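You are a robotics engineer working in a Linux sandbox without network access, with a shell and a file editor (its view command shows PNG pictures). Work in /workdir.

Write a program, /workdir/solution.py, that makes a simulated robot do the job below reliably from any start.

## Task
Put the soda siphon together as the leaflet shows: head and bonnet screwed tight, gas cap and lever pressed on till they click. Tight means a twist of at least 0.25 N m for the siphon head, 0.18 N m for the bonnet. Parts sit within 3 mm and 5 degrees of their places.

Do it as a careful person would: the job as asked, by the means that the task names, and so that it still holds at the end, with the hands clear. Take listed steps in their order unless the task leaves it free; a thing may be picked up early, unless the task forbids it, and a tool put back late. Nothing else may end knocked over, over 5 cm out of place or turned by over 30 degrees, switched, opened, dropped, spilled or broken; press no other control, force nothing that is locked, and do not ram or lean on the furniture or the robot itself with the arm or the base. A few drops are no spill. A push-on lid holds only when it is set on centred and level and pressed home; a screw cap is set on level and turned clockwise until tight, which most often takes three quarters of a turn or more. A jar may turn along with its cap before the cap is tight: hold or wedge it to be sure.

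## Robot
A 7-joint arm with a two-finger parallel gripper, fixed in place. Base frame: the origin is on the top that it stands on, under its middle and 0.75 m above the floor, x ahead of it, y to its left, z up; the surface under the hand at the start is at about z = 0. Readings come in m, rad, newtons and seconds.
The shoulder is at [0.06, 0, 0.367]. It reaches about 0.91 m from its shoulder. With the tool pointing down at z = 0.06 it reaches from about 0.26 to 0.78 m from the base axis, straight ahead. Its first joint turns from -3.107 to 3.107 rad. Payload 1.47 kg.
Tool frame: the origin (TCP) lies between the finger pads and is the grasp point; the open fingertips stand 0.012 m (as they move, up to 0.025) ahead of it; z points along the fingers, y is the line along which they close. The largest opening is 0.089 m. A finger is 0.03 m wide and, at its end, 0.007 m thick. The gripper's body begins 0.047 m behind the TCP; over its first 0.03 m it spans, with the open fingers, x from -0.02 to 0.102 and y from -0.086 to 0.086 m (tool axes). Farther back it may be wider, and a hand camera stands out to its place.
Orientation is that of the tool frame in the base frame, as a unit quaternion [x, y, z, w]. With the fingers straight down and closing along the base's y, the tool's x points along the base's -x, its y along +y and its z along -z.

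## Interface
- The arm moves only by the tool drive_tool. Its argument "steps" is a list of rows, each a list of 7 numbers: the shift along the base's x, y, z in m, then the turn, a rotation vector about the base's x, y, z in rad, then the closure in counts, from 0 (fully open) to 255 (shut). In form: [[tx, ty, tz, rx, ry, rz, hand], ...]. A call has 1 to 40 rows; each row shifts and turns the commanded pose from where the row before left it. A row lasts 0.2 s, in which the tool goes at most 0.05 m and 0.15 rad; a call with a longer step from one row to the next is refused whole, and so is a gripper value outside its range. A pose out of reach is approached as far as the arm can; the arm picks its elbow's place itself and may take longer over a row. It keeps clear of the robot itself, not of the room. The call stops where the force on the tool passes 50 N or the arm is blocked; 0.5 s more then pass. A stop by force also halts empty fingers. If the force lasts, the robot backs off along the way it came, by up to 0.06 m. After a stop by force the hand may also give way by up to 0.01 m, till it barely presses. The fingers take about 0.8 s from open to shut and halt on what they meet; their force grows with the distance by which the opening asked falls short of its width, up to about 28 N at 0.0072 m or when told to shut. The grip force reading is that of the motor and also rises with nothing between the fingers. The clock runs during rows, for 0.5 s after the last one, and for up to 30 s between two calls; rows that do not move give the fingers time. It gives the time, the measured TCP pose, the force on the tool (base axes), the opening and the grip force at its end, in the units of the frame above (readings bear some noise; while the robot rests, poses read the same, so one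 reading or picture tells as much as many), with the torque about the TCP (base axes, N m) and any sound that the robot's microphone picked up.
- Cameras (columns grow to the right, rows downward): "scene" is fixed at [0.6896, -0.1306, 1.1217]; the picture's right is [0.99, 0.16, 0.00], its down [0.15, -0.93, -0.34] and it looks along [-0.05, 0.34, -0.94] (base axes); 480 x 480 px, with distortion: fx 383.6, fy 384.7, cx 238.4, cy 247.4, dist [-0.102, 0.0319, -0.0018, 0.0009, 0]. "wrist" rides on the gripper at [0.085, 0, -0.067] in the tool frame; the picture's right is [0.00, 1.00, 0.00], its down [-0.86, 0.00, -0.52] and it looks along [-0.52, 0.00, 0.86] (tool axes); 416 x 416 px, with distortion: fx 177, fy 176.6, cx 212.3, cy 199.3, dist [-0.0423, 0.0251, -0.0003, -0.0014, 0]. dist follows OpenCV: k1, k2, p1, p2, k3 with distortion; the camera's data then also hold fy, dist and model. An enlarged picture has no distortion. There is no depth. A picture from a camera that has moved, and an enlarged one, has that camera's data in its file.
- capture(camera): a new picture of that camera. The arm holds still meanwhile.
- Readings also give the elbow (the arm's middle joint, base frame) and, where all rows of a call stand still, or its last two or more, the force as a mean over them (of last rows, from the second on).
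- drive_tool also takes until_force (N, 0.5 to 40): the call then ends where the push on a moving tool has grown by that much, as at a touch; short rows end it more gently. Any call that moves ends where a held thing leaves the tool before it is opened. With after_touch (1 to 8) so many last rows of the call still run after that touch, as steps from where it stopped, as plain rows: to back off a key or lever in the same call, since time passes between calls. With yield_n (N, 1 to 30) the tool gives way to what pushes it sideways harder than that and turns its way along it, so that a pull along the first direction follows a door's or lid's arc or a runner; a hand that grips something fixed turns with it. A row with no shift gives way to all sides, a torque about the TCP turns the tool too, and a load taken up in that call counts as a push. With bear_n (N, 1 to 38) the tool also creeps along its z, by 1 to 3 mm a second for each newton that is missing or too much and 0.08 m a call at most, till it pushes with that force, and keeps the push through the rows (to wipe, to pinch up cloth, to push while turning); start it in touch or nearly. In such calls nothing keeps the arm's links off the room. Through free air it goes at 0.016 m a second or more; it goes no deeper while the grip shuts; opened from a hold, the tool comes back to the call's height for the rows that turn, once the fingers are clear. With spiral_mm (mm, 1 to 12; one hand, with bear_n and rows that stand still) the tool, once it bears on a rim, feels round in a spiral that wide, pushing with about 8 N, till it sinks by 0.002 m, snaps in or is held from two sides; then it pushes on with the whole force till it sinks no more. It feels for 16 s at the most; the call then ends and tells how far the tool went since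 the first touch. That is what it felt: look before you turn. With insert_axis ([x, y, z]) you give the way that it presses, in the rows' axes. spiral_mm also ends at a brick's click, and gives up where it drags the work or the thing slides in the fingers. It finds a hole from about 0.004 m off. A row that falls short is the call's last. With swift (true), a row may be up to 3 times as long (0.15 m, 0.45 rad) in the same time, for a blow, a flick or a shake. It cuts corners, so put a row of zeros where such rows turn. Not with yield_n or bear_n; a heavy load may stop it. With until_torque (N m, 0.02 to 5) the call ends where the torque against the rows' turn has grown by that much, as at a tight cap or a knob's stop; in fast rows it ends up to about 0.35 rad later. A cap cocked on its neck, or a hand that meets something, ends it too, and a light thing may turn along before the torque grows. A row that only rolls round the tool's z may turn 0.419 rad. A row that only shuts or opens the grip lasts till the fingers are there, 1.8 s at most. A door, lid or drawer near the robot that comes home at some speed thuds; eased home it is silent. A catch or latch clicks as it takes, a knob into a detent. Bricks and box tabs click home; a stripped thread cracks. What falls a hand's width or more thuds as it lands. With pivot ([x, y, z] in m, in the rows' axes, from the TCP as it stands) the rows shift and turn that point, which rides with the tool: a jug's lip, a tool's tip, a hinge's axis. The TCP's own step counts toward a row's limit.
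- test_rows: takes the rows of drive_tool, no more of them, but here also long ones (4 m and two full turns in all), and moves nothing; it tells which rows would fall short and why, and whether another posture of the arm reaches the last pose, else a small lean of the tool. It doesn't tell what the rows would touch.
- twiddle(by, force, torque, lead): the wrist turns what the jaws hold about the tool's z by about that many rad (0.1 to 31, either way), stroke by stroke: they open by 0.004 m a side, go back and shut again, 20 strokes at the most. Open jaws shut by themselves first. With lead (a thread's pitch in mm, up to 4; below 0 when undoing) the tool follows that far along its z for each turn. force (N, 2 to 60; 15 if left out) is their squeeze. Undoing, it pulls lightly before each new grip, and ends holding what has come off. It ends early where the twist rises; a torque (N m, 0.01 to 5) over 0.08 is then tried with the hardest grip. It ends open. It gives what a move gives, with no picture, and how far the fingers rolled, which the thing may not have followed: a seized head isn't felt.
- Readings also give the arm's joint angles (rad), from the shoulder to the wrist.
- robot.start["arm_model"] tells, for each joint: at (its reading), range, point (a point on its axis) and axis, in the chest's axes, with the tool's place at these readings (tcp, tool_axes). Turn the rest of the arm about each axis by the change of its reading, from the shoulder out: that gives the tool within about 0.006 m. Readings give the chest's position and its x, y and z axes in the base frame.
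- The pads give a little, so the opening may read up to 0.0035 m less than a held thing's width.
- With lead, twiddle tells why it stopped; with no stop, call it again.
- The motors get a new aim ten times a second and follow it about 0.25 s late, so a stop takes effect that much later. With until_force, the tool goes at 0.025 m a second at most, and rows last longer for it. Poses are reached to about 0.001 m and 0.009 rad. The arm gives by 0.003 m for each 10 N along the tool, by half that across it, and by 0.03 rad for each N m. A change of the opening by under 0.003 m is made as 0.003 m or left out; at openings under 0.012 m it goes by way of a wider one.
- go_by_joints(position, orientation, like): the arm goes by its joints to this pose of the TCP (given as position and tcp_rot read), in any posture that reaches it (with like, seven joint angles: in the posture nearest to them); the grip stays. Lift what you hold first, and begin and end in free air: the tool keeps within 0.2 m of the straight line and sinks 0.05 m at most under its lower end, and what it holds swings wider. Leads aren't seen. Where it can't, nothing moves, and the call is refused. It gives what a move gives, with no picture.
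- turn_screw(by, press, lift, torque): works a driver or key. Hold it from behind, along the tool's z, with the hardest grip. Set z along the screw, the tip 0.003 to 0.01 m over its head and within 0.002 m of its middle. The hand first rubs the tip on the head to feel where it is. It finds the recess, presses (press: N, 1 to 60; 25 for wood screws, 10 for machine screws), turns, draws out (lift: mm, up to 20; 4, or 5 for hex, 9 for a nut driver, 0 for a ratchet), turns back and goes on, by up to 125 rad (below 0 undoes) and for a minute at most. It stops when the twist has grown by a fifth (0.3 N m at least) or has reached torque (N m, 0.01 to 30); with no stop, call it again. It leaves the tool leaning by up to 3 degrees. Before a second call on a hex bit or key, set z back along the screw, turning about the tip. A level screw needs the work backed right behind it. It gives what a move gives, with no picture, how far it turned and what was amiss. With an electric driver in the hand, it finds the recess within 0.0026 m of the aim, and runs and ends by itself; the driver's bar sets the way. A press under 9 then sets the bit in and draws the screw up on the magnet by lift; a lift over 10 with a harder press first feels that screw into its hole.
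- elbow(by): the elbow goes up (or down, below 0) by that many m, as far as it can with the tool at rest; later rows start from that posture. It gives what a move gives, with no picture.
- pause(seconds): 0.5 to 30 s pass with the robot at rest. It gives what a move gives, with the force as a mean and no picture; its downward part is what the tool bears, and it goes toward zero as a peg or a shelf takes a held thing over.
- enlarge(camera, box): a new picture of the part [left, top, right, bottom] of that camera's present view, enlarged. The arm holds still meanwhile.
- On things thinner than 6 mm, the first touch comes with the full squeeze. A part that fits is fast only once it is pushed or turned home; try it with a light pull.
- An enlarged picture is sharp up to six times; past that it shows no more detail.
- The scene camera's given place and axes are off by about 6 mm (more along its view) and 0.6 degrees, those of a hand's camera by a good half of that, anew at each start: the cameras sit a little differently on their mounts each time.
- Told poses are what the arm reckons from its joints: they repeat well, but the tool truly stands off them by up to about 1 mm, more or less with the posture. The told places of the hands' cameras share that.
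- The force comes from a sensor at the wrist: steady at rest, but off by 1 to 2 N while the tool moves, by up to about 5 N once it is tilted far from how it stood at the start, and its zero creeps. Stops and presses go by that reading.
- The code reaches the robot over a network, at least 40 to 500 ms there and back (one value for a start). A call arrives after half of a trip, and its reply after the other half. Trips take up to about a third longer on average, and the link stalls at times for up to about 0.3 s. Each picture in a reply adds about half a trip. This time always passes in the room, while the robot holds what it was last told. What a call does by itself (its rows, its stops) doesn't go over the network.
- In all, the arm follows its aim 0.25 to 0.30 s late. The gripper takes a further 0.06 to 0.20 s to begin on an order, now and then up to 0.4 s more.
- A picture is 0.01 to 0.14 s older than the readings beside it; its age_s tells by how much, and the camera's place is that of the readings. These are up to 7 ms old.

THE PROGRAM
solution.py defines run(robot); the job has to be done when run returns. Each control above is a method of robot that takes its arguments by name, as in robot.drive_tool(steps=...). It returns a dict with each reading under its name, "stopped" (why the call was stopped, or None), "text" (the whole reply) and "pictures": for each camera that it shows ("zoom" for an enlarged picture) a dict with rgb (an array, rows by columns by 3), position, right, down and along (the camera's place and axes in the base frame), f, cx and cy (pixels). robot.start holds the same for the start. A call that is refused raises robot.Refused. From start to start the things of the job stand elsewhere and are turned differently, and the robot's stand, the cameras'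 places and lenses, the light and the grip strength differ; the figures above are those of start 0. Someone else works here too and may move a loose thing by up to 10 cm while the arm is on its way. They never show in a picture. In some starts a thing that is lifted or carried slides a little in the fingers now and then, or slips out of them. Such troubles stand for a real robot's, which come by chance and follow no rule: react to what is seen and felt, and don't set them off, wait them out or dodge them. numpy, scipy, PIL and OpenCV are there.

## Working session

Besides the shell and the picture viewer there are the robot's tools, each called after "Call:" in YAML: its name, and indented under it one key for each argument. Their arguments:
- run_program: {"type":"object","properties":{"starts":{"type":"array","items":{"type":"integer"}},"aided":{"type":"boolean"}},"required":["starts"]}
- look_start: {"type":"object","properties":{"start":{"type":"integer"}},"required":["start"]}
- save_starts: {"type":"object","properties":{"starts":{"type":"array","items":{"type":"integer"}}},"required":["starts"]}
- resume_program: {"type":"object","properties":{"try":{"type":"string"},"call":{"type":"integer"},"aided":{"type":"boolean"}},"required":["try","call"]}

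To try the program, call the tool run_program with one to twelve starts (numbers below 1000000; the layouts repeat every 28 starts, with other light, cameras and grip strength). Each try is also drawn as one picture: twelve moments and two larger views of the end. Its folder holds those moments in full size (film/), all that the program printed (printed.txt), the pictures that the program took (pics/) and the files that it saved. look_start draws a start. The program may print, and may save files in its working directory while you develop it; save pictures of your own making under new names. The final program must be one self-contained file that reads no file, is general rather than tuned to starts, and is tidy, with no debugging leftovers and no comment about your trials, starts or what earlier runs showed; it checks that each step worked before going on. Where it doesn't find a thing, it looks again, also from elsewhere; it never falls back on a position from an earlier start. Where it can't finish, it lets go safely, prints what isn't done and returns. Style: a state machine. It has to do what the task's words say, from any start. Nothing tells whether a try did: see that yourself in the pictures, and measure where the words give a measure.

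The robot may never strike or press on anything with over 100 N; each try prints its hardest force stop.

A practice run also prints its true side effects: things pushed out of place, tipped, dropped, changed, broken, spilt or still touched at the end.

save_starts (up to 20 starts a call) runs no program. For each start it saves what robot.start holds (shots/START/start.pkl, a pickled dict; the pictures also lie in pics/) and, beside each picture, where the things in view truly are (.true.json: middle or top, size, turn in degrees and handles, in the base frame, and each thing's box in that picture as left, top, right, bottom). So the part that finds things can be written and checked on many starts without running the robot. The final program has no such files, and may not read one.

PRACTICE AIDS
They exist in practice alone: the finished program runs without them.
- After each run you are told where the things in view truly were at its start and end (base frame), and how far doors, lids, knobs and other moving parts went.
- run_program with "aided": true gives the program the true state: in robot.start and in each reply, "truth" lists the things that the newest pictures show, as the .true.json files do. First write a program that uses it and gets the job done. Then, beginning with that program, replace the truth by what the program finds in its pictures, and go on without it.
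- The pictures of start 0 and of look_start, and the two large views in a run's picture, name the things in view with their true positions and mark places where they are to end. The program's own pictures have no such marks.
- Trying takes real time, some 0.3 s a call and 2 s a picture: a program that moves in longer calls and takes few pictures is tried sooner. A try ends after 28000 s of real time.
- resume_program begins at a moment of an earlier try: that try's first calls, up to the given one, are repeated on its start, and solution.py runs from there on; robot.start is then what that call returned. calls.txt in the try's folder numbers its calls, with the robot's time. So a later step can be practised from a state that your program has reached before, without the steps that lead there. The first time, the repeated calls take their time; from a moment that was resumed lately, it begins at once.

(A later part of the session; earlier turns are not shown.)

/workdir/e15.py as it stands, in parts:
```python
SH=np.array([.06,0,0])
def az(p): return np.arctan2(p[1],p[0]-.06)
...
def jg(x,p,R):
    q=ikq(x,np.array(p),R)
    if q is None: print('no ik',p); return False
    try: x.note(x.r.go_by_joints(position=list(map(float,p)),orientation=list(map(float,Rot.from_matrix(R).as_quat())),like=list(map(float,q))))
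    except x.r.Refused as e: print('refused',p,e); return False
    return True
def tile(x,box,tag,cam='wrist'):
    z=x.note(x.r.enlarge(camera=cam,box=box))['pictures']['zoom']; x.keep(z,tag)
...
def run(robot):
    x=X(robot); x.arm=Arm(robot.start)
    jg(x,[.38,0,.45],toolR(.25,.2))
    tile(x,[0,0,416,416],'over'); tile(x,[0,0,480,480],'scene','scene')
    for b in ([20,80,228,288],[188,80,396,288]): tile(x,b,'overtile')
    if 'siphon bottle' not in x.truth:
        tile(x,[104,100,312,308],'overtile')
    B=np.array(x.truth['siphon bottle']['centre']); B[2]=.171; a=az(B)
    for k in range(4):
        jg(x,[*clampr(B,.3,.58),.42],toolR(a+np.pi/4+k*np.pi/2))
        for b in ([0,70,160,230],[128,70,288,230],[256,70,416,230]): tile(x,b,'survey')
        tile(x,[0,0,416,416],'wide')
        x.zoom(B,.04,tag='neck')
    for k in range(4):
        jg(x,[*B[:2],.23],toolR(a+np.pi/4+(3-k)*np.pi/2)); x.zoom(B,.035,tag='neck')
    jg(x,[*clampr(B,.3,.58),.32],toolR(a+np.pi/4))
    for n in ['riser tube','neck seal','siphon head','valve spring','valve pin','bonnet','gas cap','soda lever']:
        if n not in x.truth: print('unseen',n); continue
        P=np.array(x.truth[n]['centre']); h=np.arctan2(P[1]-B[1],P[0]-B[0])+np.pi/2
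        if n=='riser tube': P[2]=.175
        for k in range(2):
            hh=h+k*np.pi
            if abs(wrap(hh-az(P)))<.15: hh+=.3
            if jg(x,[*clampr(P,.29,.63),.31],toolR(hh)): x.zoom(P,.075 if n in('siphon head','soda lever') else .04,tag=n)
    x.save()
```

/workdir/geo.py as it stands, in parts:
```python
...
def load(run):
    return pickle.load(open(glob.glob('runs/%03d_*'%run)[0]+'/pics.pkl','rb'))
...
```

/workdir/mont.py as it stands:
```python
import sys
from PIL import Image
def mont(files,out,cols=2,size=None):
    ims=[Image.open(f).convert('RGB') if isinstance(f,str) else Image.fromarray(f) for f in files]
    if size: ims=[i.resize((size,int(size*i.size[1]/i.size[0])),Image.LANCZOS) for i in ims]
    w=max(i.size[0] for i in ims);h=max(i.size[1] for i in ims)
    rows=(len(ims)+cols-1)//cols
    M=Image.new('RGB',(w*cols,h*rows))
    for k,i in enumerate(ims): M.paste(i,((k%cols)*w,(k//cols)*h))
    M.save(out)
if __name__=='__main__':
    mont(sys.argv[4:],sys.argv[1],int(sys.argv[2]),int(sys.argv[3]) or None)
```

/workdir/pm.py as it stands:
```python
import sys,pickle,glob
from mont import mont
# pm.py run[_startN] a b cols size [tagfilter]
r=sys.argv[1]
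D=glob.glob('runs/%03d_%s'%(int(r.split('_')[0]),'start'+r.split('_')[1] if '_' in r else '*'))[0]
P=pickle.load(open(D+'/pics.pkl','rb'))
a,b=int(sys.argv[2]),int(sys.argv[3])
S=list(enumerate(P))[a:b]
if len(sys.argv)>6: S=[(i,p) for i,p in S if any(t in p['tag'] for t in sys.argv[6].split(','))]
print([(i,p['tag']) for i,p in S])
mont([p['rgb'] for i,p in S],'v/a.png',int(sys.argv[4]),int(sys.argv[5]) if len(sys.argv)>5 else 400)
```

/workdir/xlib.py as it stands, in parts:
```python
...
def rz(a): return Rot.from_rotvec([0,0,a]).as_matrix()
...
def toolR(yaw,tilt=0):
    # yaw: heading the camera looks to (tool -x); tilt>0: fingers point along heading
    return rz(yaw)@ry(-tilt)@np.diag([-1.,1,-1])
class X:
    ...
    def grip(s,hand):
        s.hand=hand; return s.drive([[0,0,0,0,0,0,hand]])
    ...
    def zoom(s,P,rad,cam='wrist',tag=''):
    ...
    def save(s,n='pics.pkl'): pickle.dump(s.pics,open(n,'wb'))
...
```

View /workdir/v/a.png

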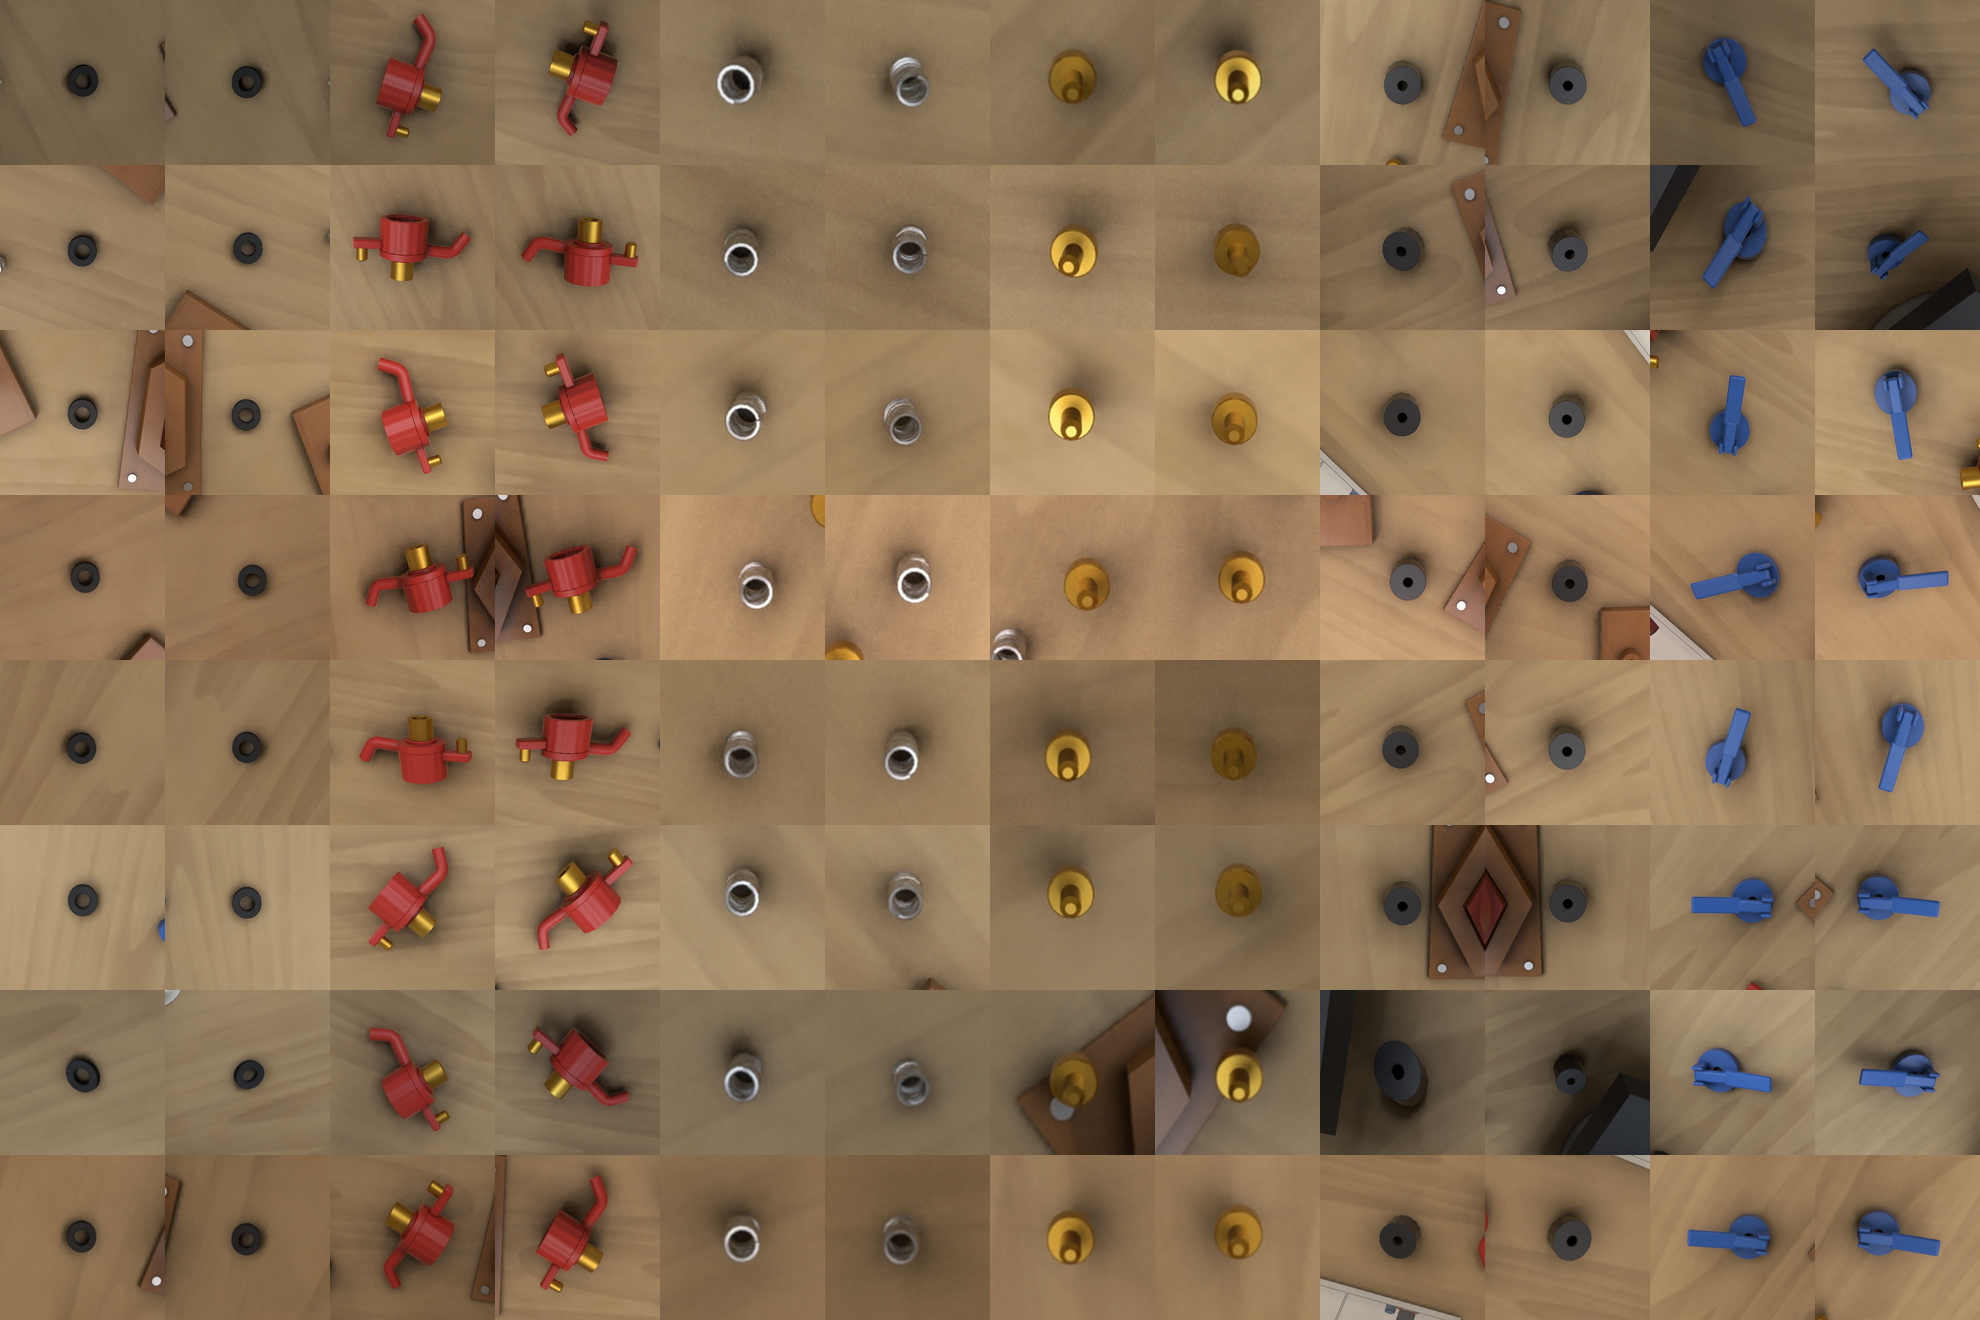

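```bash
cd /workdir && cat > c2.py <<'E'
import pickle,glob,numpy as np,cv2
from mont import mont
ims=[]
def feat(rgb):
    l=np.log(cv2.GaussianBlur(rgb.astype(np.float32),(0,0),1)+6); return l[...,0]-l[...,1],l[...,2]-l[...,1]
S=600
for tags in (('survey',),('neck seal','bonnet','valve spring'),('siphon head','soda lever','gas cap','valve pin')):
  im=np.full((S,S,3),255,np.uint8)
  for v in np.arange(-1.5,1.51,.25):
    k=int((v+1.2)*S/2.7); cv2.line(im,(0,k),(S,k),(0,0,0) if abs(v)<.01 else (220,220,220)); k=int((v+1)*S/2.7); cv2.line(im,(k,0),(k,S),(0,0,0) if abs(v)<.01 else (220,220,220))
  for s in (1,2,4,5,7,8,9,10):
    P=pickle.load(open(f'runs/017_start{s}/pics.pkl','rb'))
    a,b=feat(P[5]['rgb']); a0,b0=np.median(a),np.median(b)
    for p in P:
        if p['tag'] in tags:
            a,b=feat(p['rgb']); k=(slice(None,None,4),)*2
            x=np.clip((a[k]-a0+1)*S/2.7,0,S-1).astype(int); y=np.clip((b[k]-b0+1.2)*S/2.7,0,S-1).astype(int)
            im[y,x]=p['rgb'][k]
  ims.append(im)
mont(ims,'v/a.png',3,None)
E
python3 c2.py
```

```text
(no output)
```

View /workdir/v/a.png

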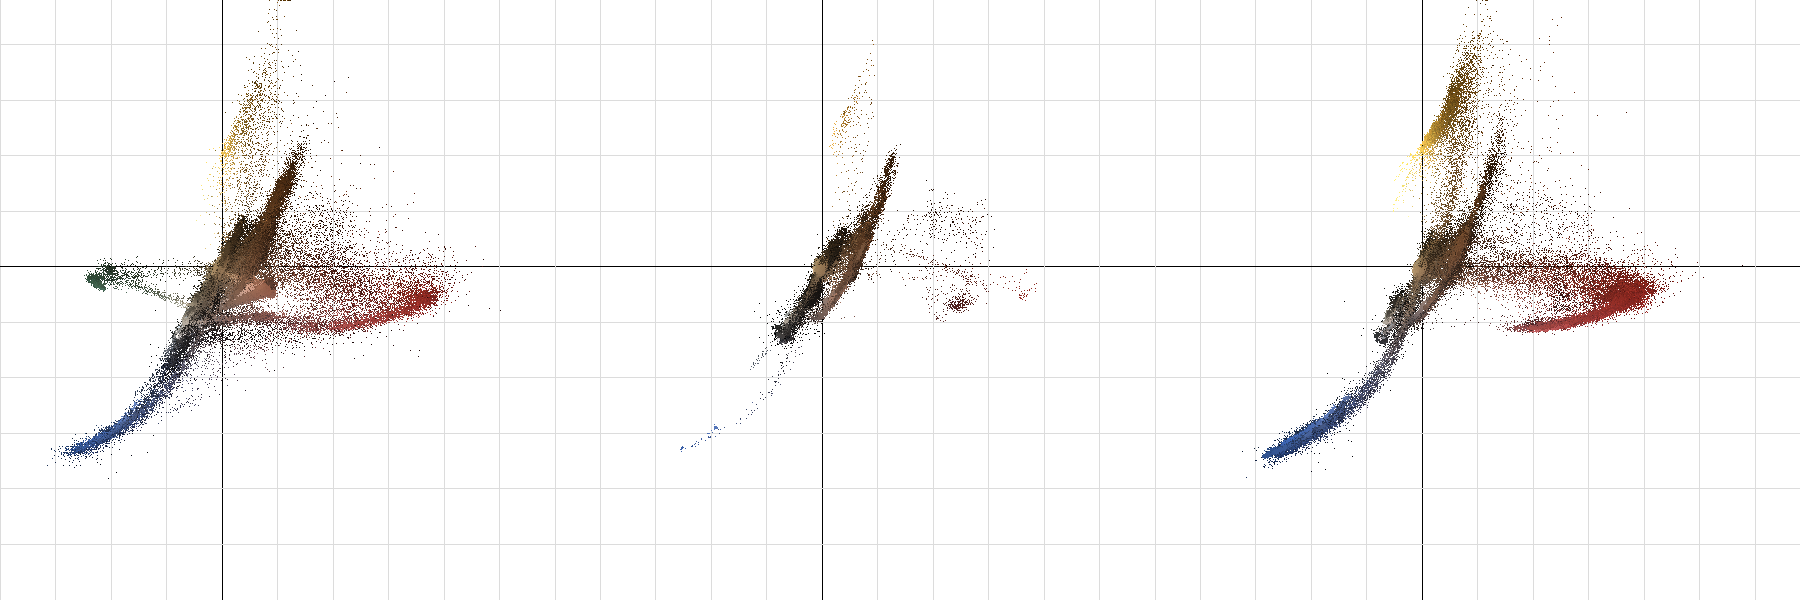

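```bash
cd /workdir
python3 - <<'E'
import pickle,glob
from mont import mont
P=pickle.load(open(glob.glob('runs/004_*')[0]+'/pics.pkl','rb'))
mont([P[i]['rgb'] for i in (6,7,8,9,11,12,16,17,21,22,26,27,31,32,36,37)],'v/a.png',4,400)
E
```

```text
(no output)
```

View /workdir/v/a.png

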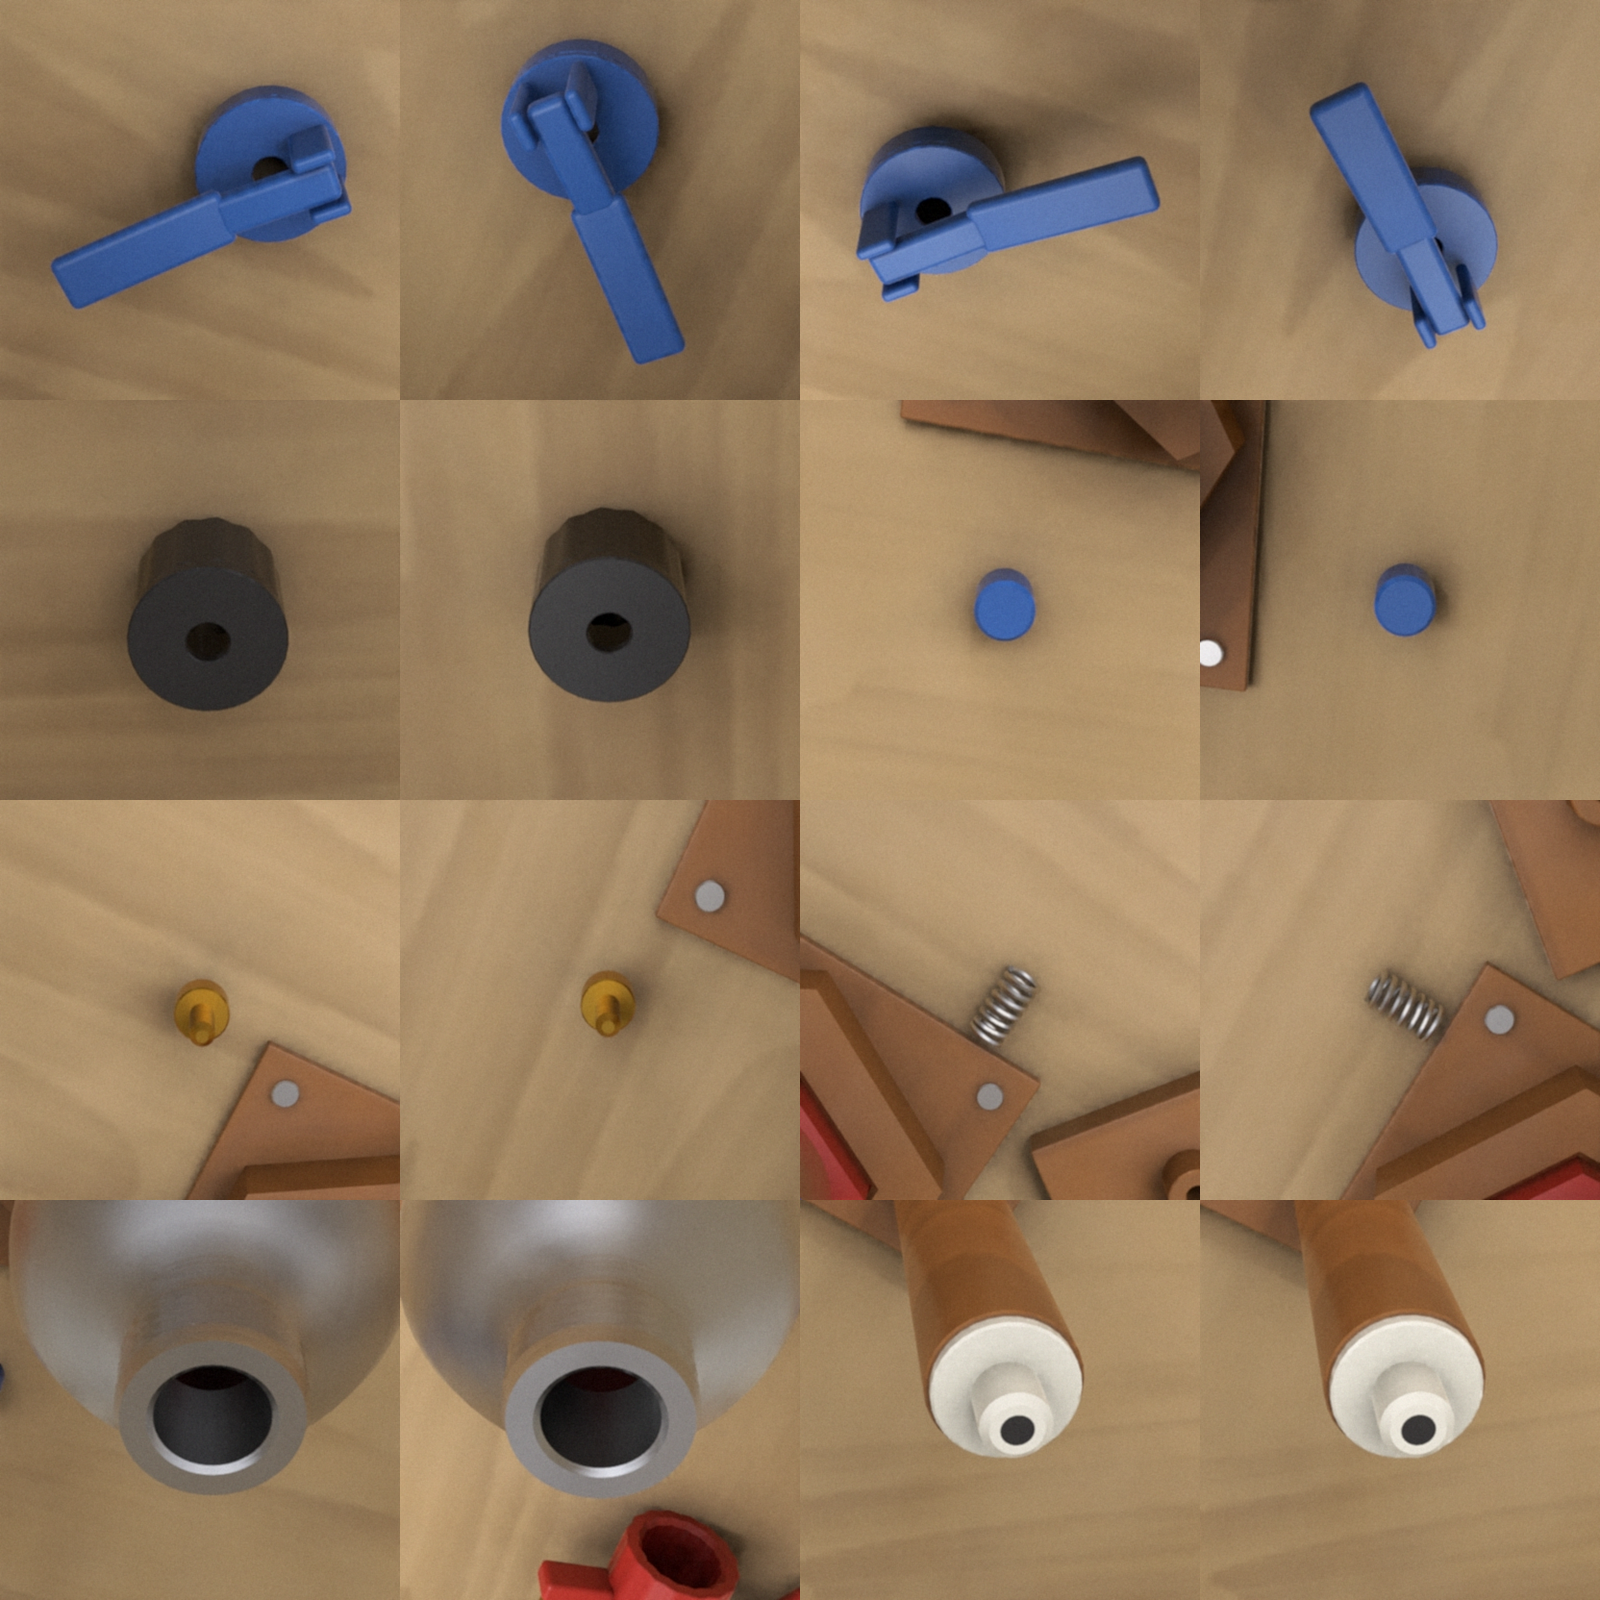

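```bash
cd /workdir && python3 - <<'E'
s=open('e15.py').read()
s=s.replace("""    jg(x,[.38,0,.45],toolR(.25,.2))
    tile(x,[0,0,416,416],'over'); tile(x,[0,0,480,480],'scene','scene')
    for b in ([20,80,228,288],[188,80,396,288]): tile(x,b,'overtile')
    if 'siphon bottle' not in x.truth:
        tile(x,[104,100,312,308],'overtile')
    B=np.array(x.truth['siphon bottle']['centre']); B[2]=.171; a=az(B)
""","""    for a in (-.5,.5):
        jg(x,SH+rz(a)@[.32,0,.45],toolR(a-.4*a,.2))
        tile(x,[58,10,358,310],'over')
    G={.2516:[.6,.295,0],.1796:[.6,.245,0],.2684:[.49,-.08,0],.4506:[.6,.245,0]}
    B=np.array(x.truth['siphon bottle']['centre'] if 'siphon bottle' in x.truth else G[robot.start['position'][0]]); B[2]=.171; a=az(B)
""").replace("    x.save()","""    if robot.start['position'][0] in(.4481,.3172):
        for n,t in list(x.truth.items()):
            if n not in('leaflet','gas cartridge box'): x.zoom(t['centre'],max(t['size'])*.6,'scene','side '+n)
        for h,w in ((0,0),(0,255),(np.pi/2,0),(np.pi/2,128),(np.pi/2,255)):
            c=robot.start['pictures']['scene']['position']; p=np.array([.4,0,.33]); d=p-c
            jg(x,p,toolR(np.arctan2(d[1],d[0])+np.pi/2-h)); x.grip(w); x.zoom(p+[0,0,.1],.17,'scene','hand')
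        x.zoom([0.05,0,.15],.3,'scene','stand')
    x.save()""")
open('e15.py','w').write(s)
E
cat xlib.py e15.py > solution.py
```

```text
(no output)
```

Call:
run_program:
  starts: [0,3,6,11,12,13,14,15,16,17,18,19]
  aided: true

```text
start 0: the program ran to its end; ended at 106 s after 69 calls; force stops 0; side effects: none; picture: runs/018_start0/film.png
truly, at the start (base frame, m): riser tube middle [0.315, 0.29, 0.101], turned -7.0 degrees; neck seal middle [0.579, 0.115, 0.004], turned 138.0 degrees; valve spring middle [0.441, 0.172, 0.011], turned -113.0 degrees; valve pin middle [0.429, 0.402, 0.021], turned 144.0 degrees; siphon head middle [0.71, 0.13, 0.02], turned -153.0 degrees; bonnet middle [0.802, 0.273, 0.014], turned -157.0 degrees; gas cap middle [0.585, 0.454, 0.008], turned -168.0 degrees; soda lever middle [0.858, 0.196, 0.02], turned 85.0 degrees; peg board middle [0.368, 0.269, 0.084], turned -7.0 degrees; gas cartridge box middle [0.18, 0.645, 0.036], turned 6.0 degrees
truly, at the end (base frame, m): neck seal middle [0.579, 0.115, 0.004], turned 138.0 degrees; valve spring middle [0.441, 0.172, 0.011], turned -113.0 degrees; valve pin middle [0.429, 0.402, 0.021], turned 144.0 degrees; siphon head middle [0.71, 0.13, 0.02], turned -153.0 degrees; bonnet middle [0.802, 0.273, 0.014], turned -157.0 degrees; soda lever middle [0.858, 0.196, 0.02], turned 85.0 degrees; siphon bottle middle [0.6, 0.295, 0.088], turned 0.0 degrees; peg board middle [0.368, 0.269, 0.084], turned -7.0 degrees

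start 3: the program ran to its end; ended at 147 s after 95 calls; force stops 0; side effects: none; picture: runs/018_start3/film.png
truly, at the start (base frame, m): riser tube middle [0.256, 0.459, 0.101], turned -6.0 degrees; neck seal middle [0.499, 0.179, 0.004], turned 87.0 degrees; valve spring middle [0.456, 0.197, 0.011], turned 117.0 degrees; valve pin middle [0.335, 0.212, 0.021], turned -62.0 degrees; siphon head middle [0.643, 0.377, 0.02], turned 133.0 degrees; bonnet middle [0.589, 0.176, 0.014], turned 131.0 degrees; gas cap middle [0.57, 0.231, 0.008], turned 82.0 degrees; soda lever middle [0.735, 0.252, 0.02], turned 65.0 degrees; siphon bottle middle [0.45, 0.295, 0.088], turned 0.0 degrees; peg board middle [0.309, 0.439, 0.084], turned -6.0 degrees
truly, at the end (base frame, m): riser tube middle [0.256, 0.459, 0.101], turned -6.0 degrees; neck seal middle [0.499, 0.179, 0.004], turned 87.0 degrees; valve spring middle [0.456, 0.197, 0.011], turned 117.0 degrees; valve pin middle [0.335, 0.212, 0.021], turned -62.0 degrees; siphon head middle [0.643, 0.377, 0.02], turned 133.0 degrees; bonnet middle [0.589, 0.176, 0.014], turned 131.0 degrees; gas cap middle [0.57, 0.231, 0.008], turned 82.0 degrees; soda lever middle [0.735, 0.252, 0.02], turned 65.0 degrees; siphon bottle middle [0.45, 0.295, 0.088], turned 0.0 degrees

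start 6: the program ran to its end; ended at 111 s after 69 calls; force stops 0; side effects: none; picture: runs/018_start6/film.png
truly, at the start (base frame, m): riser tube middle [0.329, 0.187, 0.101], turned -33.0 degrees; neck seal middle [0.713, 0.263, 0.004], turned 141.0 degrees; valve spring middle [0.53, 0.124, 0.011], turned 106.0 degrees; valve pin middle [0.254, 0.296, 0.021], turned 165.0 degrees; siphon head middle [0.591, 0.111, 0.02], turned 83.0 degrees; bonnet middle [0.828, 0.171, 0.014], turned -89.0 degrees; gas cap middle [0.723, 0.182, 0.008], turned 41.0 degrees; soda lever middle [0.71, 0.04, 0.02], turned -176.0 degrees; gas cartridge box middle [0.18, 0.595, 0.036], turned 6.0 degrees; peg board middle [0.367, 0.145, 0.084], turned -33.0 degrees
truly, at the end (base frame, m): riser tube middle [0.329, 0.187, 0.101], turned -33.0 degrees; neck seal middle [0.713, 0.263, 0.004], turned 141.0 degrees; valve spring middle [0.53, 0.124, 0.011], turned 106.0 degrees; valve pin middle [0.254, 0.296, 0.021], turned 165.0 degrees; siphon head middle [0.591, 0.111, 0.02], turned 83.0 degrees; bonnet middle [0.828, 0.171, 0.014], turned -89.0 degrees; gas cap middle [0.723, 0.182, 0.008], turned 41.0 degrees; soda lever middle [0.71, 0.04, 0.02], turned -176.0 degrees; siphon bottle middle [0.6, 0.245, 0.088], turned 0.0 degrees

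start 11: the program ran to its end; ended at 132 s after 69 calls; force stops 0; side effects: none; picture: runs/018_start11/film.png
truly, at the start (base frame, m): riser tube middle [0.676, 0.332, 0.101], turned -170.0 degrees; neck seal middle [0.729, 0.429, 0.004], turned 33.0 degrees; valve spring middle [0.498, 0.281, 0.006], turned -137.0 degrees; valve pin middle [0.4, 0.167, 0.021], turned 2.0 degrees; siphon head middle [0.473, -0.002, 0.02], turned -46.0 degrees; bonnet middle [0.313, -0.028, 0.014], turned 164.0 degrees; gas cap middle [0.586, 0.068, 0.008], turned 29.0 degrees; soda lever middle [0.269, 0.108, 0.02], turned -180.0 degrees; siphon bottle middle [0.527, 0.18, 0.088], turned -135.0 degrees; leaflet middle [0.598, -0.202, 0.133], turned -139.0 degrees
truly, at the end (base frame, m): riser tube middle [0.676, 0.332, 0.101], turned -170.0 degrees; neck seal middle [0.729, 0.429, 0.004], turned 33.0 degrees; valve spring middle [0.498, 0.281, 0.006], turned -137.0 degrees; valve pin middle [0.4, 0.167, 0.021], turned 2.0 degrees; siphon head middle [0.473, -0.002, 0.02], turned -46.0 degrees; bonnet middle [0.313, -0.028, 0.014], turned 164.0 degrees; gas cap middle [0.586, 0.068, 0.008], turned 29.0 degrees; soda lever middle [0.269, 0.108, 0.02], turned -180.0 degrees; siphon bottle middle [0.527, 0.18, 0.088], turned -135.0 degrees

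start 12: the program ran to its end; ended at 114 s after 69 calls; force stops 0; side effects: none; picture: runs/018_start12/film.png
truly, at the start (base frame, m): riser tube middle [0.753, -0.193, 0.101], turned -180.0 degrees; neck seal middle [0.355, -0.073, 0.004], turned 43.0 degrees; valve spring middle [0.606, -0.208, 0.011], turned -113.0 degrees; valve pin middle [0.482, 0.012, 0.021], turned -58.0 degrees; siphon head middle [0.396, 0.033, 0.02], turned -6.0 degrees; bonnet middle [0.303, -0.277, 0.014], turned -83.0 degrees; gas cap middle [0.15, -0.302, 0.008], turned -161.0 degrees; soda lever middle [0.349, -0.151, 0.02], turned -177.0 degrees; siphon bottle middle [0.5, -0.145, 0.088], turned 180.0 degrees
truly, at the end (base frame, m): riser tube middle [0.753, -0.193, 0.101], turned -180.0 degrees; neck seal middle [0.355, -0.073, 0.004], turned 43.0 degrees; valve spring middle [0.606, -0.208, 0.011], turned -113.0 degrees; valve pin middle [0.482, 0.012, 0.021], turned -58.0 degrees; siphon head middle [0.396, 0.033, 0.02], turned -6.0 degrees; bonnet middle [0.303, -0.277, 0.014], turned -83.0 degrees; gas cap middle [0.15, -0.302, 0.008], turned -161.0 degrees; soda lever middle [0.349, -0.151, 0.02], turned -177.0 degrees; siphon bottle middle [0.5, -0.145, 0.088], turned 180.0 degrees; leaflet middle [0.302, -0.454, 0.133], turned -177.0 degrees

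start 13: the program ran to its end; ended at 117 s after 69 calls; force stops 0; side effects: none; picture: runs/018_start13/film.png
truly, at the start (base frame, m): riser tube middle [0.263, 0.192, 0.101], turned 11.0 degrees; neck seal middle [0.396, 0.074, 0.004], turned 53.0 degrees; valve spring middle [0.635, 0.16, 0.011], turned 169.0 degrees; valve pin middle [0.337, 0.3, 0.021], turned 44.0 degrees; siphon head middle [0.832, 0.235, 0.02], turned -14.0 degrees; bonnet middle [0.499, 0.057, 0.014], turned -7.0 degrees; gas cap middle [0.43, 0.299, 0.008], turned -104.0 degrees; soda lever middle [0.647, 0.059, 0.02], turned 133.0 degrees; siphon bottle middle [0.55, 0.195, 0.088], turned 0.0 degrees; peg board middle [0.32, 0.187, 0.084], turned 11.0 degrees
truly, at the end (base frame, m): riser tube middle [0.263, 0.192, 0.101], turned 11.0 degrees; neck seal middle [0.396, 0.074, 0.004], turned 53.0 degrees; valve spring middle [0.635, 0.16, 0.011], turned 169.0 degrees; valve pin middle [0.337, 0.3, 0.021], turned 44.0 degrees; siphon head middle [0.832, 0.235, 0.02], turned -14.0 degrees; bonnet middle [0.499, 0.057, 0.014], turned -7.0 degrees; gas cap middle [0.43, 0.299, 0.008], turned -104.0 degrees; soda lever middle [0.647, 0.059, 0.02], turned 133.0 degrees; siphon bottle middle [0.55, 0.195, 0.088], turned 0.0 degrees; leaflet middle [0.708, 0.413, 0.133], turned 4.0 degrees

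start 14: the program ran to its end; ended at 111 s after 69 calls; force stops 0; side effects: none; picture: runs/018_start14/film.png
truly, at the start (base frame, m): riser tube middle [0.715, -0.374, 0.101], turned -149.0 degrees; neck seal middle [0.405, -0.143, 0.004], turned -102.0 degrees; valve spring middle [0.483, -0.167, 0.011], turned -22.0 degrees; valve pin middle [0.591, -0.317, 0.008], turned -141.0 degrees; siphon head middle [0.313, -0.343, 0.02], turned 92.0 degrees; bonnet middle [0.228, -0.348, 0.014], turned -135.0 degrees; gas cap middle [0.115, -0.396, 0.008], turned -69.0 degrees; soda lever middle [0.253, -0.185, 0.02], turned 141.0 degrees; leaflet middle [0.207, -0.601, 0.133], turned 174.0 degrees; siphon bottle middle [0.45, -0.295, 0.088], turned 180.0 degrees
truly, at the end (base frame, m): riser tube middle [0.715, -0.374, 0.101], turned -149.0 degrees; neck seal middle [0.405, -0.143, 0.004], turned -102.0 degrees; valve spring middle [0.483, -0.167, 0.011], turned -22.0 degrees; valve pin middle [0.591, -0.317, 0.008], turned -141.0 degrees; siphon head middle [0.313, -0.343, 0.02], turned 92.0 degrees; bonnet middle [0.228, -0.348, 0.014], turned -135.0 degrees; gas cap middle [0.115, -0.396, 0.008], turned -69.0 degrees; soda lever middle [0.253, -0.185, 0.02], turned 141.0 degrees; siphon bottle middle [0.45, -0.295, 0.088], turned 180.0 degrees

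start 15: the program ran to its end; ended at 103 s after 69 calls; force stops 0; side effects: none; picture: runs/018_start15/film.png
truly, at the start (base frame, m): riser tube middle [0.329, 0.081, 0.101], turned -59.0 degrees; neck seal middle [0.387, -0.133, 0.004], turned 2.0 degrees; valve spring middle [0.376, 0.043, 0.025], turned -33.0 degrees; valve pin middle [0.513, 0.068, 0.021], turned 11.0 degrees; siphon head middle [0.741, -0.236, 0.02], turned 23.0 degrees; bonnet middle [0.574, -0.455, 0.014], turned -98.0 degrees; gas cap middle [0.694, -0.355, 0.008], turned -56.0 degrees; soda lever middle [0.671, -0.156, 0.02], turned 106.0 degrees
truly, at the end (base frame, m): riser tube middle [0.329, 0.081, 0.101], turned -59.0 degrees; neck seal middle [0.387, -0.133, 0.004], turned 2.0 degrees; valve spring middle [0.376, 0.043, 0.025], turned -33.0 degrees; valve pin middle [0.513, 0.068, 0.021], turned 11.0 degrees; siphon head middle [0.741, -0.236, 0.02], turned 23.0 degrees; bonnet middle [0.574, -0.455, 0.014], turned -98.0 degrees; gas cap middle [0.694, -0.355, 0.008], turned -56.0 degrees; soda lever middle [0.671, -0.156, 0.02], turned 106.0 degrees; siphon bottle middle [0.527, -0.109, 0.088], turned -45.0 degrees; leaflet middle [0.906, -0.056, 0.133], turned -39.0 degrees

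start 16: the program ran to its end; ended at 150 s after 95 calls; force stops 0; side effects: none; picture: runs/018_start16/film.png
truly, at the start (base frame, m): riser tube middle [0.197, 0.18, 0.101], turned 30.0 degrees; neck seal middle [0.46, 0.377, 0.004], turned -3.0 degrees; valve spring middle [0.316, 0.196, 0.025], turned -65.0 degrees; valve pin middle [0.378, 0.182, 0.021], turned 50.0 degrees; siphon head middle [0.826, 0.14, 0.02], turned -95.0 degrees; bonnet middle [0.501, 0.09, 0.014], turned -49.0 degrees; gas cap middle [0.693, 0.052, 0.008], turned 41.0 degrees; soda lever middle [0.702, 0.255, 0.02], turned -69.0 degrees; siphon bottle middle [0.5, 0.245, 0.088], turned 0.0 degrees
truly, at the end (base frame, m): riser tube middle [0.197, 0.18, 0.101], turned 30.0 degrees; neck seal middle [0.46, 0.377, 0.004], turned -3.0 degrees; valve spring middle [0.316, 0.196, 0.025], turned -65.0 degrees; valve pin middle [0.378, 0.182, 0.021], turned 50.0 degrees; siphon head middle [0.826, 0.14, 0.02], turned -95.0 degrees; bonnet middle [0.501, 0.09, 0.014], turned -49.0 degrees; gas cap middle [0.693, 0.052, 0.008], turned 41.0 degrees; soda lever middle [0.702, 0.255, 0.02], turned -69.0 degrees; siphon bottle middle [0.5, 0.245, 0.088], turned 0.0 degrees; peg board middle [0.252, 0.195, 0.084], turned 30.0 degrees

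start 17: the program ran to its end; ended at 113 s after 69 calls; force stops 0; side effects: none; picture: runs/018_start17/film.png
truly, at the start (base frame, m): riser tube middle [0.498, 0.525, 0.101], turned -111.0 degrees; neck seal middle [0.236, 0.25, 0.004], turned -55.0 degrees; valve spring middle [0.638, 0.393, 0.011], turned -33.0 degrees; valve pin middle [0.34, 0.337, 0.021], turned 136.0 degrees; siphon head middle [0.254, 0.386, 0.02], turned 45.0 degrees; bonnet middle [0.454, 0.161, 0.014], turned -78.0 degrees; gas cap middle [0.501, 0.189, 0.008], turned 179.0 degrees; soda lever middle [0.228, 0.112, 0.02], turned 98.0 degrees; siphon bottle middle [0.385, 0.251, 0.088], turned -135.0 degrees; peg board middle [0.464, 0.479, 0.084], turned -111.0 degrees
truly, at the end (base frame, m): riser tube middle [0.498, 0.525, 0.101], turned -111.0 degrees; neck seal middle [0.236, 0.25, 0.004], turned -55.0 degrees; valve spring middle [0.638, 0.393, 0.011], turned -33.0 degrees; valve pin middle [0.34, 0.337, 0.021], turned 136.0 degrees; siphon head middle [0.254, 0.386, 0.02], turned 45.0 degrees; bonnet middle [0.454, 0.161, 0.014], turned -78.0 degrees; gas cap middle [0.501, 0.189, 0.008], turned 179.0 degrees; soda lever middle [0.228, 0.112, 0.02], turned 98.0 degrees; siphon bottle middle [0.385, 0.251, 0.088], turned -135.0 degrees; leaflet middle [0.313, -0.153, 0.133], turned -128.0 degrees

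start 18: the program ran to its end; ended at 114 s after 69 calls; force stops 0; side effects: none; picture: runs/018_start18/film.png
truly, at the start (base frame, m): riser tube middle [0.322, 0.235, 0.101], turned -20.0 degrees; neck seal middle [0.181, -0.038, 0.004], turned 121.0 degrees; valve spring middle [0.427, 0.031, 0.016], turned 119.0 degrees; valve pin middle [0.262, 0.074, 0.021], turned 51.0 degrees; siphon head middle [0.7, -0.383, 0.02], turned -71.0 degrees; bonnet middle [0.514, -0.195, 0.014], turned 35.0 degrees; gas cap middle [0.396, -0.139, 0.008], turned -87.0 degrees; soda lever middle [0.617, -0.027, 0.02], turned 146.0 degrees; peg board middle [0.369, 0.202, 0.084], turned -20.0 degrees; siphon bottle middle [0.456, -0.039, 0.088], turned -45.0 degrees; gas cartridge box middle [0.406, 0.506, 0.036], turned -39.0 degrees
truly, at the end (base frame, m): riser tube middle [0.322, 0.235, 0.101], turned -20.0 degrees; neck seal middle [0.181, -0.038, 0.004], turned 121.0 degrees; valve spring middle [0.427, 0.031, 0.016], turned 119.0 degrees; valve pin middle [0.262, 0.074, 0.021], turned 51.0 degrees; siphon head middle [0.7, -0.383, 0.02], turned -71.0 degrees; bonnet middle [0.514, -0.195, 0.014], turned 35.0 degrees; gas cap middle [0.396, -0.139, 0.008], turned -87.0 degrees; soda lever middle [0.617, -0.027, 0.02], turned 146.0 degrees; siphon bottle middle [0.456, -0.039, 0.088], turned -45.0 degrees; leaflet middle [0.82, 0.042, 0.133], turned -44.0 degrees

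start 19: the program ran to its end; ended at 125 s after 69 calls; force stops 0; side effects: none; picture: runs/018_start19/film.png
truly, at the start (base frame, m): riser tube middle [0.386, 0.365, 0.101], turned 21.0 degrees; neck seal middle [0.547, 0.104, 0.004], turned -55.0 degrees; valve spring middle [0.461, 0.133, 0.011], turned 97.0 degrees; valve pin middle [0.281, 0.285, 0.021], turned -177.0 degrees; siphon head middle [0.75, 0.365, 0.02], turned -122.0 degrees; bonnet middle [0.765, 0.125, 0.014], turned 95.0 degrees; gas cap middle [0.734, 0.256, 0.008], turned -21.0 degrees; soda lever middle [0.595, 0.359, 0.02], turned 157.0 degrees
truly, at the end (base frame, m): riser tube middle [0.386, 0.365, 0.101], turned 21.0 degrees; neck seal middle [0.547, 0.104, 0.004], turned -55.0 degrees; valve spring middle [0.461, 0.133, 0.011], turned 97.0 degrees; valve pin middle [0.281, 0.285, 0.021], turned -177.0 degrees; siphon head middle [0.75, 0.365, 0.02], turned -122.0 degrees; bonnet middle [0.765, 0.125, 0.014], turned 95.0 degrees; gas cap middle [0.734, 0.256, 0.008], turned -21.0 degrees; soda lever middle [0.595, 0.359, 0.02], turned 157.0 degrees; siphon bottle middle [0.6, 0.245, 0.088], turned 0.0 degrees; peg board middle [0.442, 0.371, 0.084], turned 21.0 degrees; leaflet middle [0.841, 0.566, 0.133], turned 5.0 degrees
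```

```bash
cd /workdir; python3 - <<'E'
import pickle,glob
from mont import mont
P=pickle.load(open('runs/018_start16/pics.pkl','rb'))
S=[(i,p) for i,p in enumerate(P) if p['tag'].startswith(('side','hand','stand'))]
print([(i,p['tag']) for i,p in S])
mont([p['rgb'] for i,p in S],'v/a.png',4,420)
E
```

```text
[(42, 'side riser tube'), (43, 'side neck seal'), (44, 'side valve spring'), (45, 'side valve pin'), (46, 'side siphon head'), (47, 'side bonnet'), (48, 'side gas cap'), (49, 'side soda lever'), (50, 'side siphon bottle'), (51, 'side peg board'), (52, 'hand'), (53, 'hand'), (54, 'hand'), (55, 'hand'), (56, 'hand'), (57, 'stand')]
```

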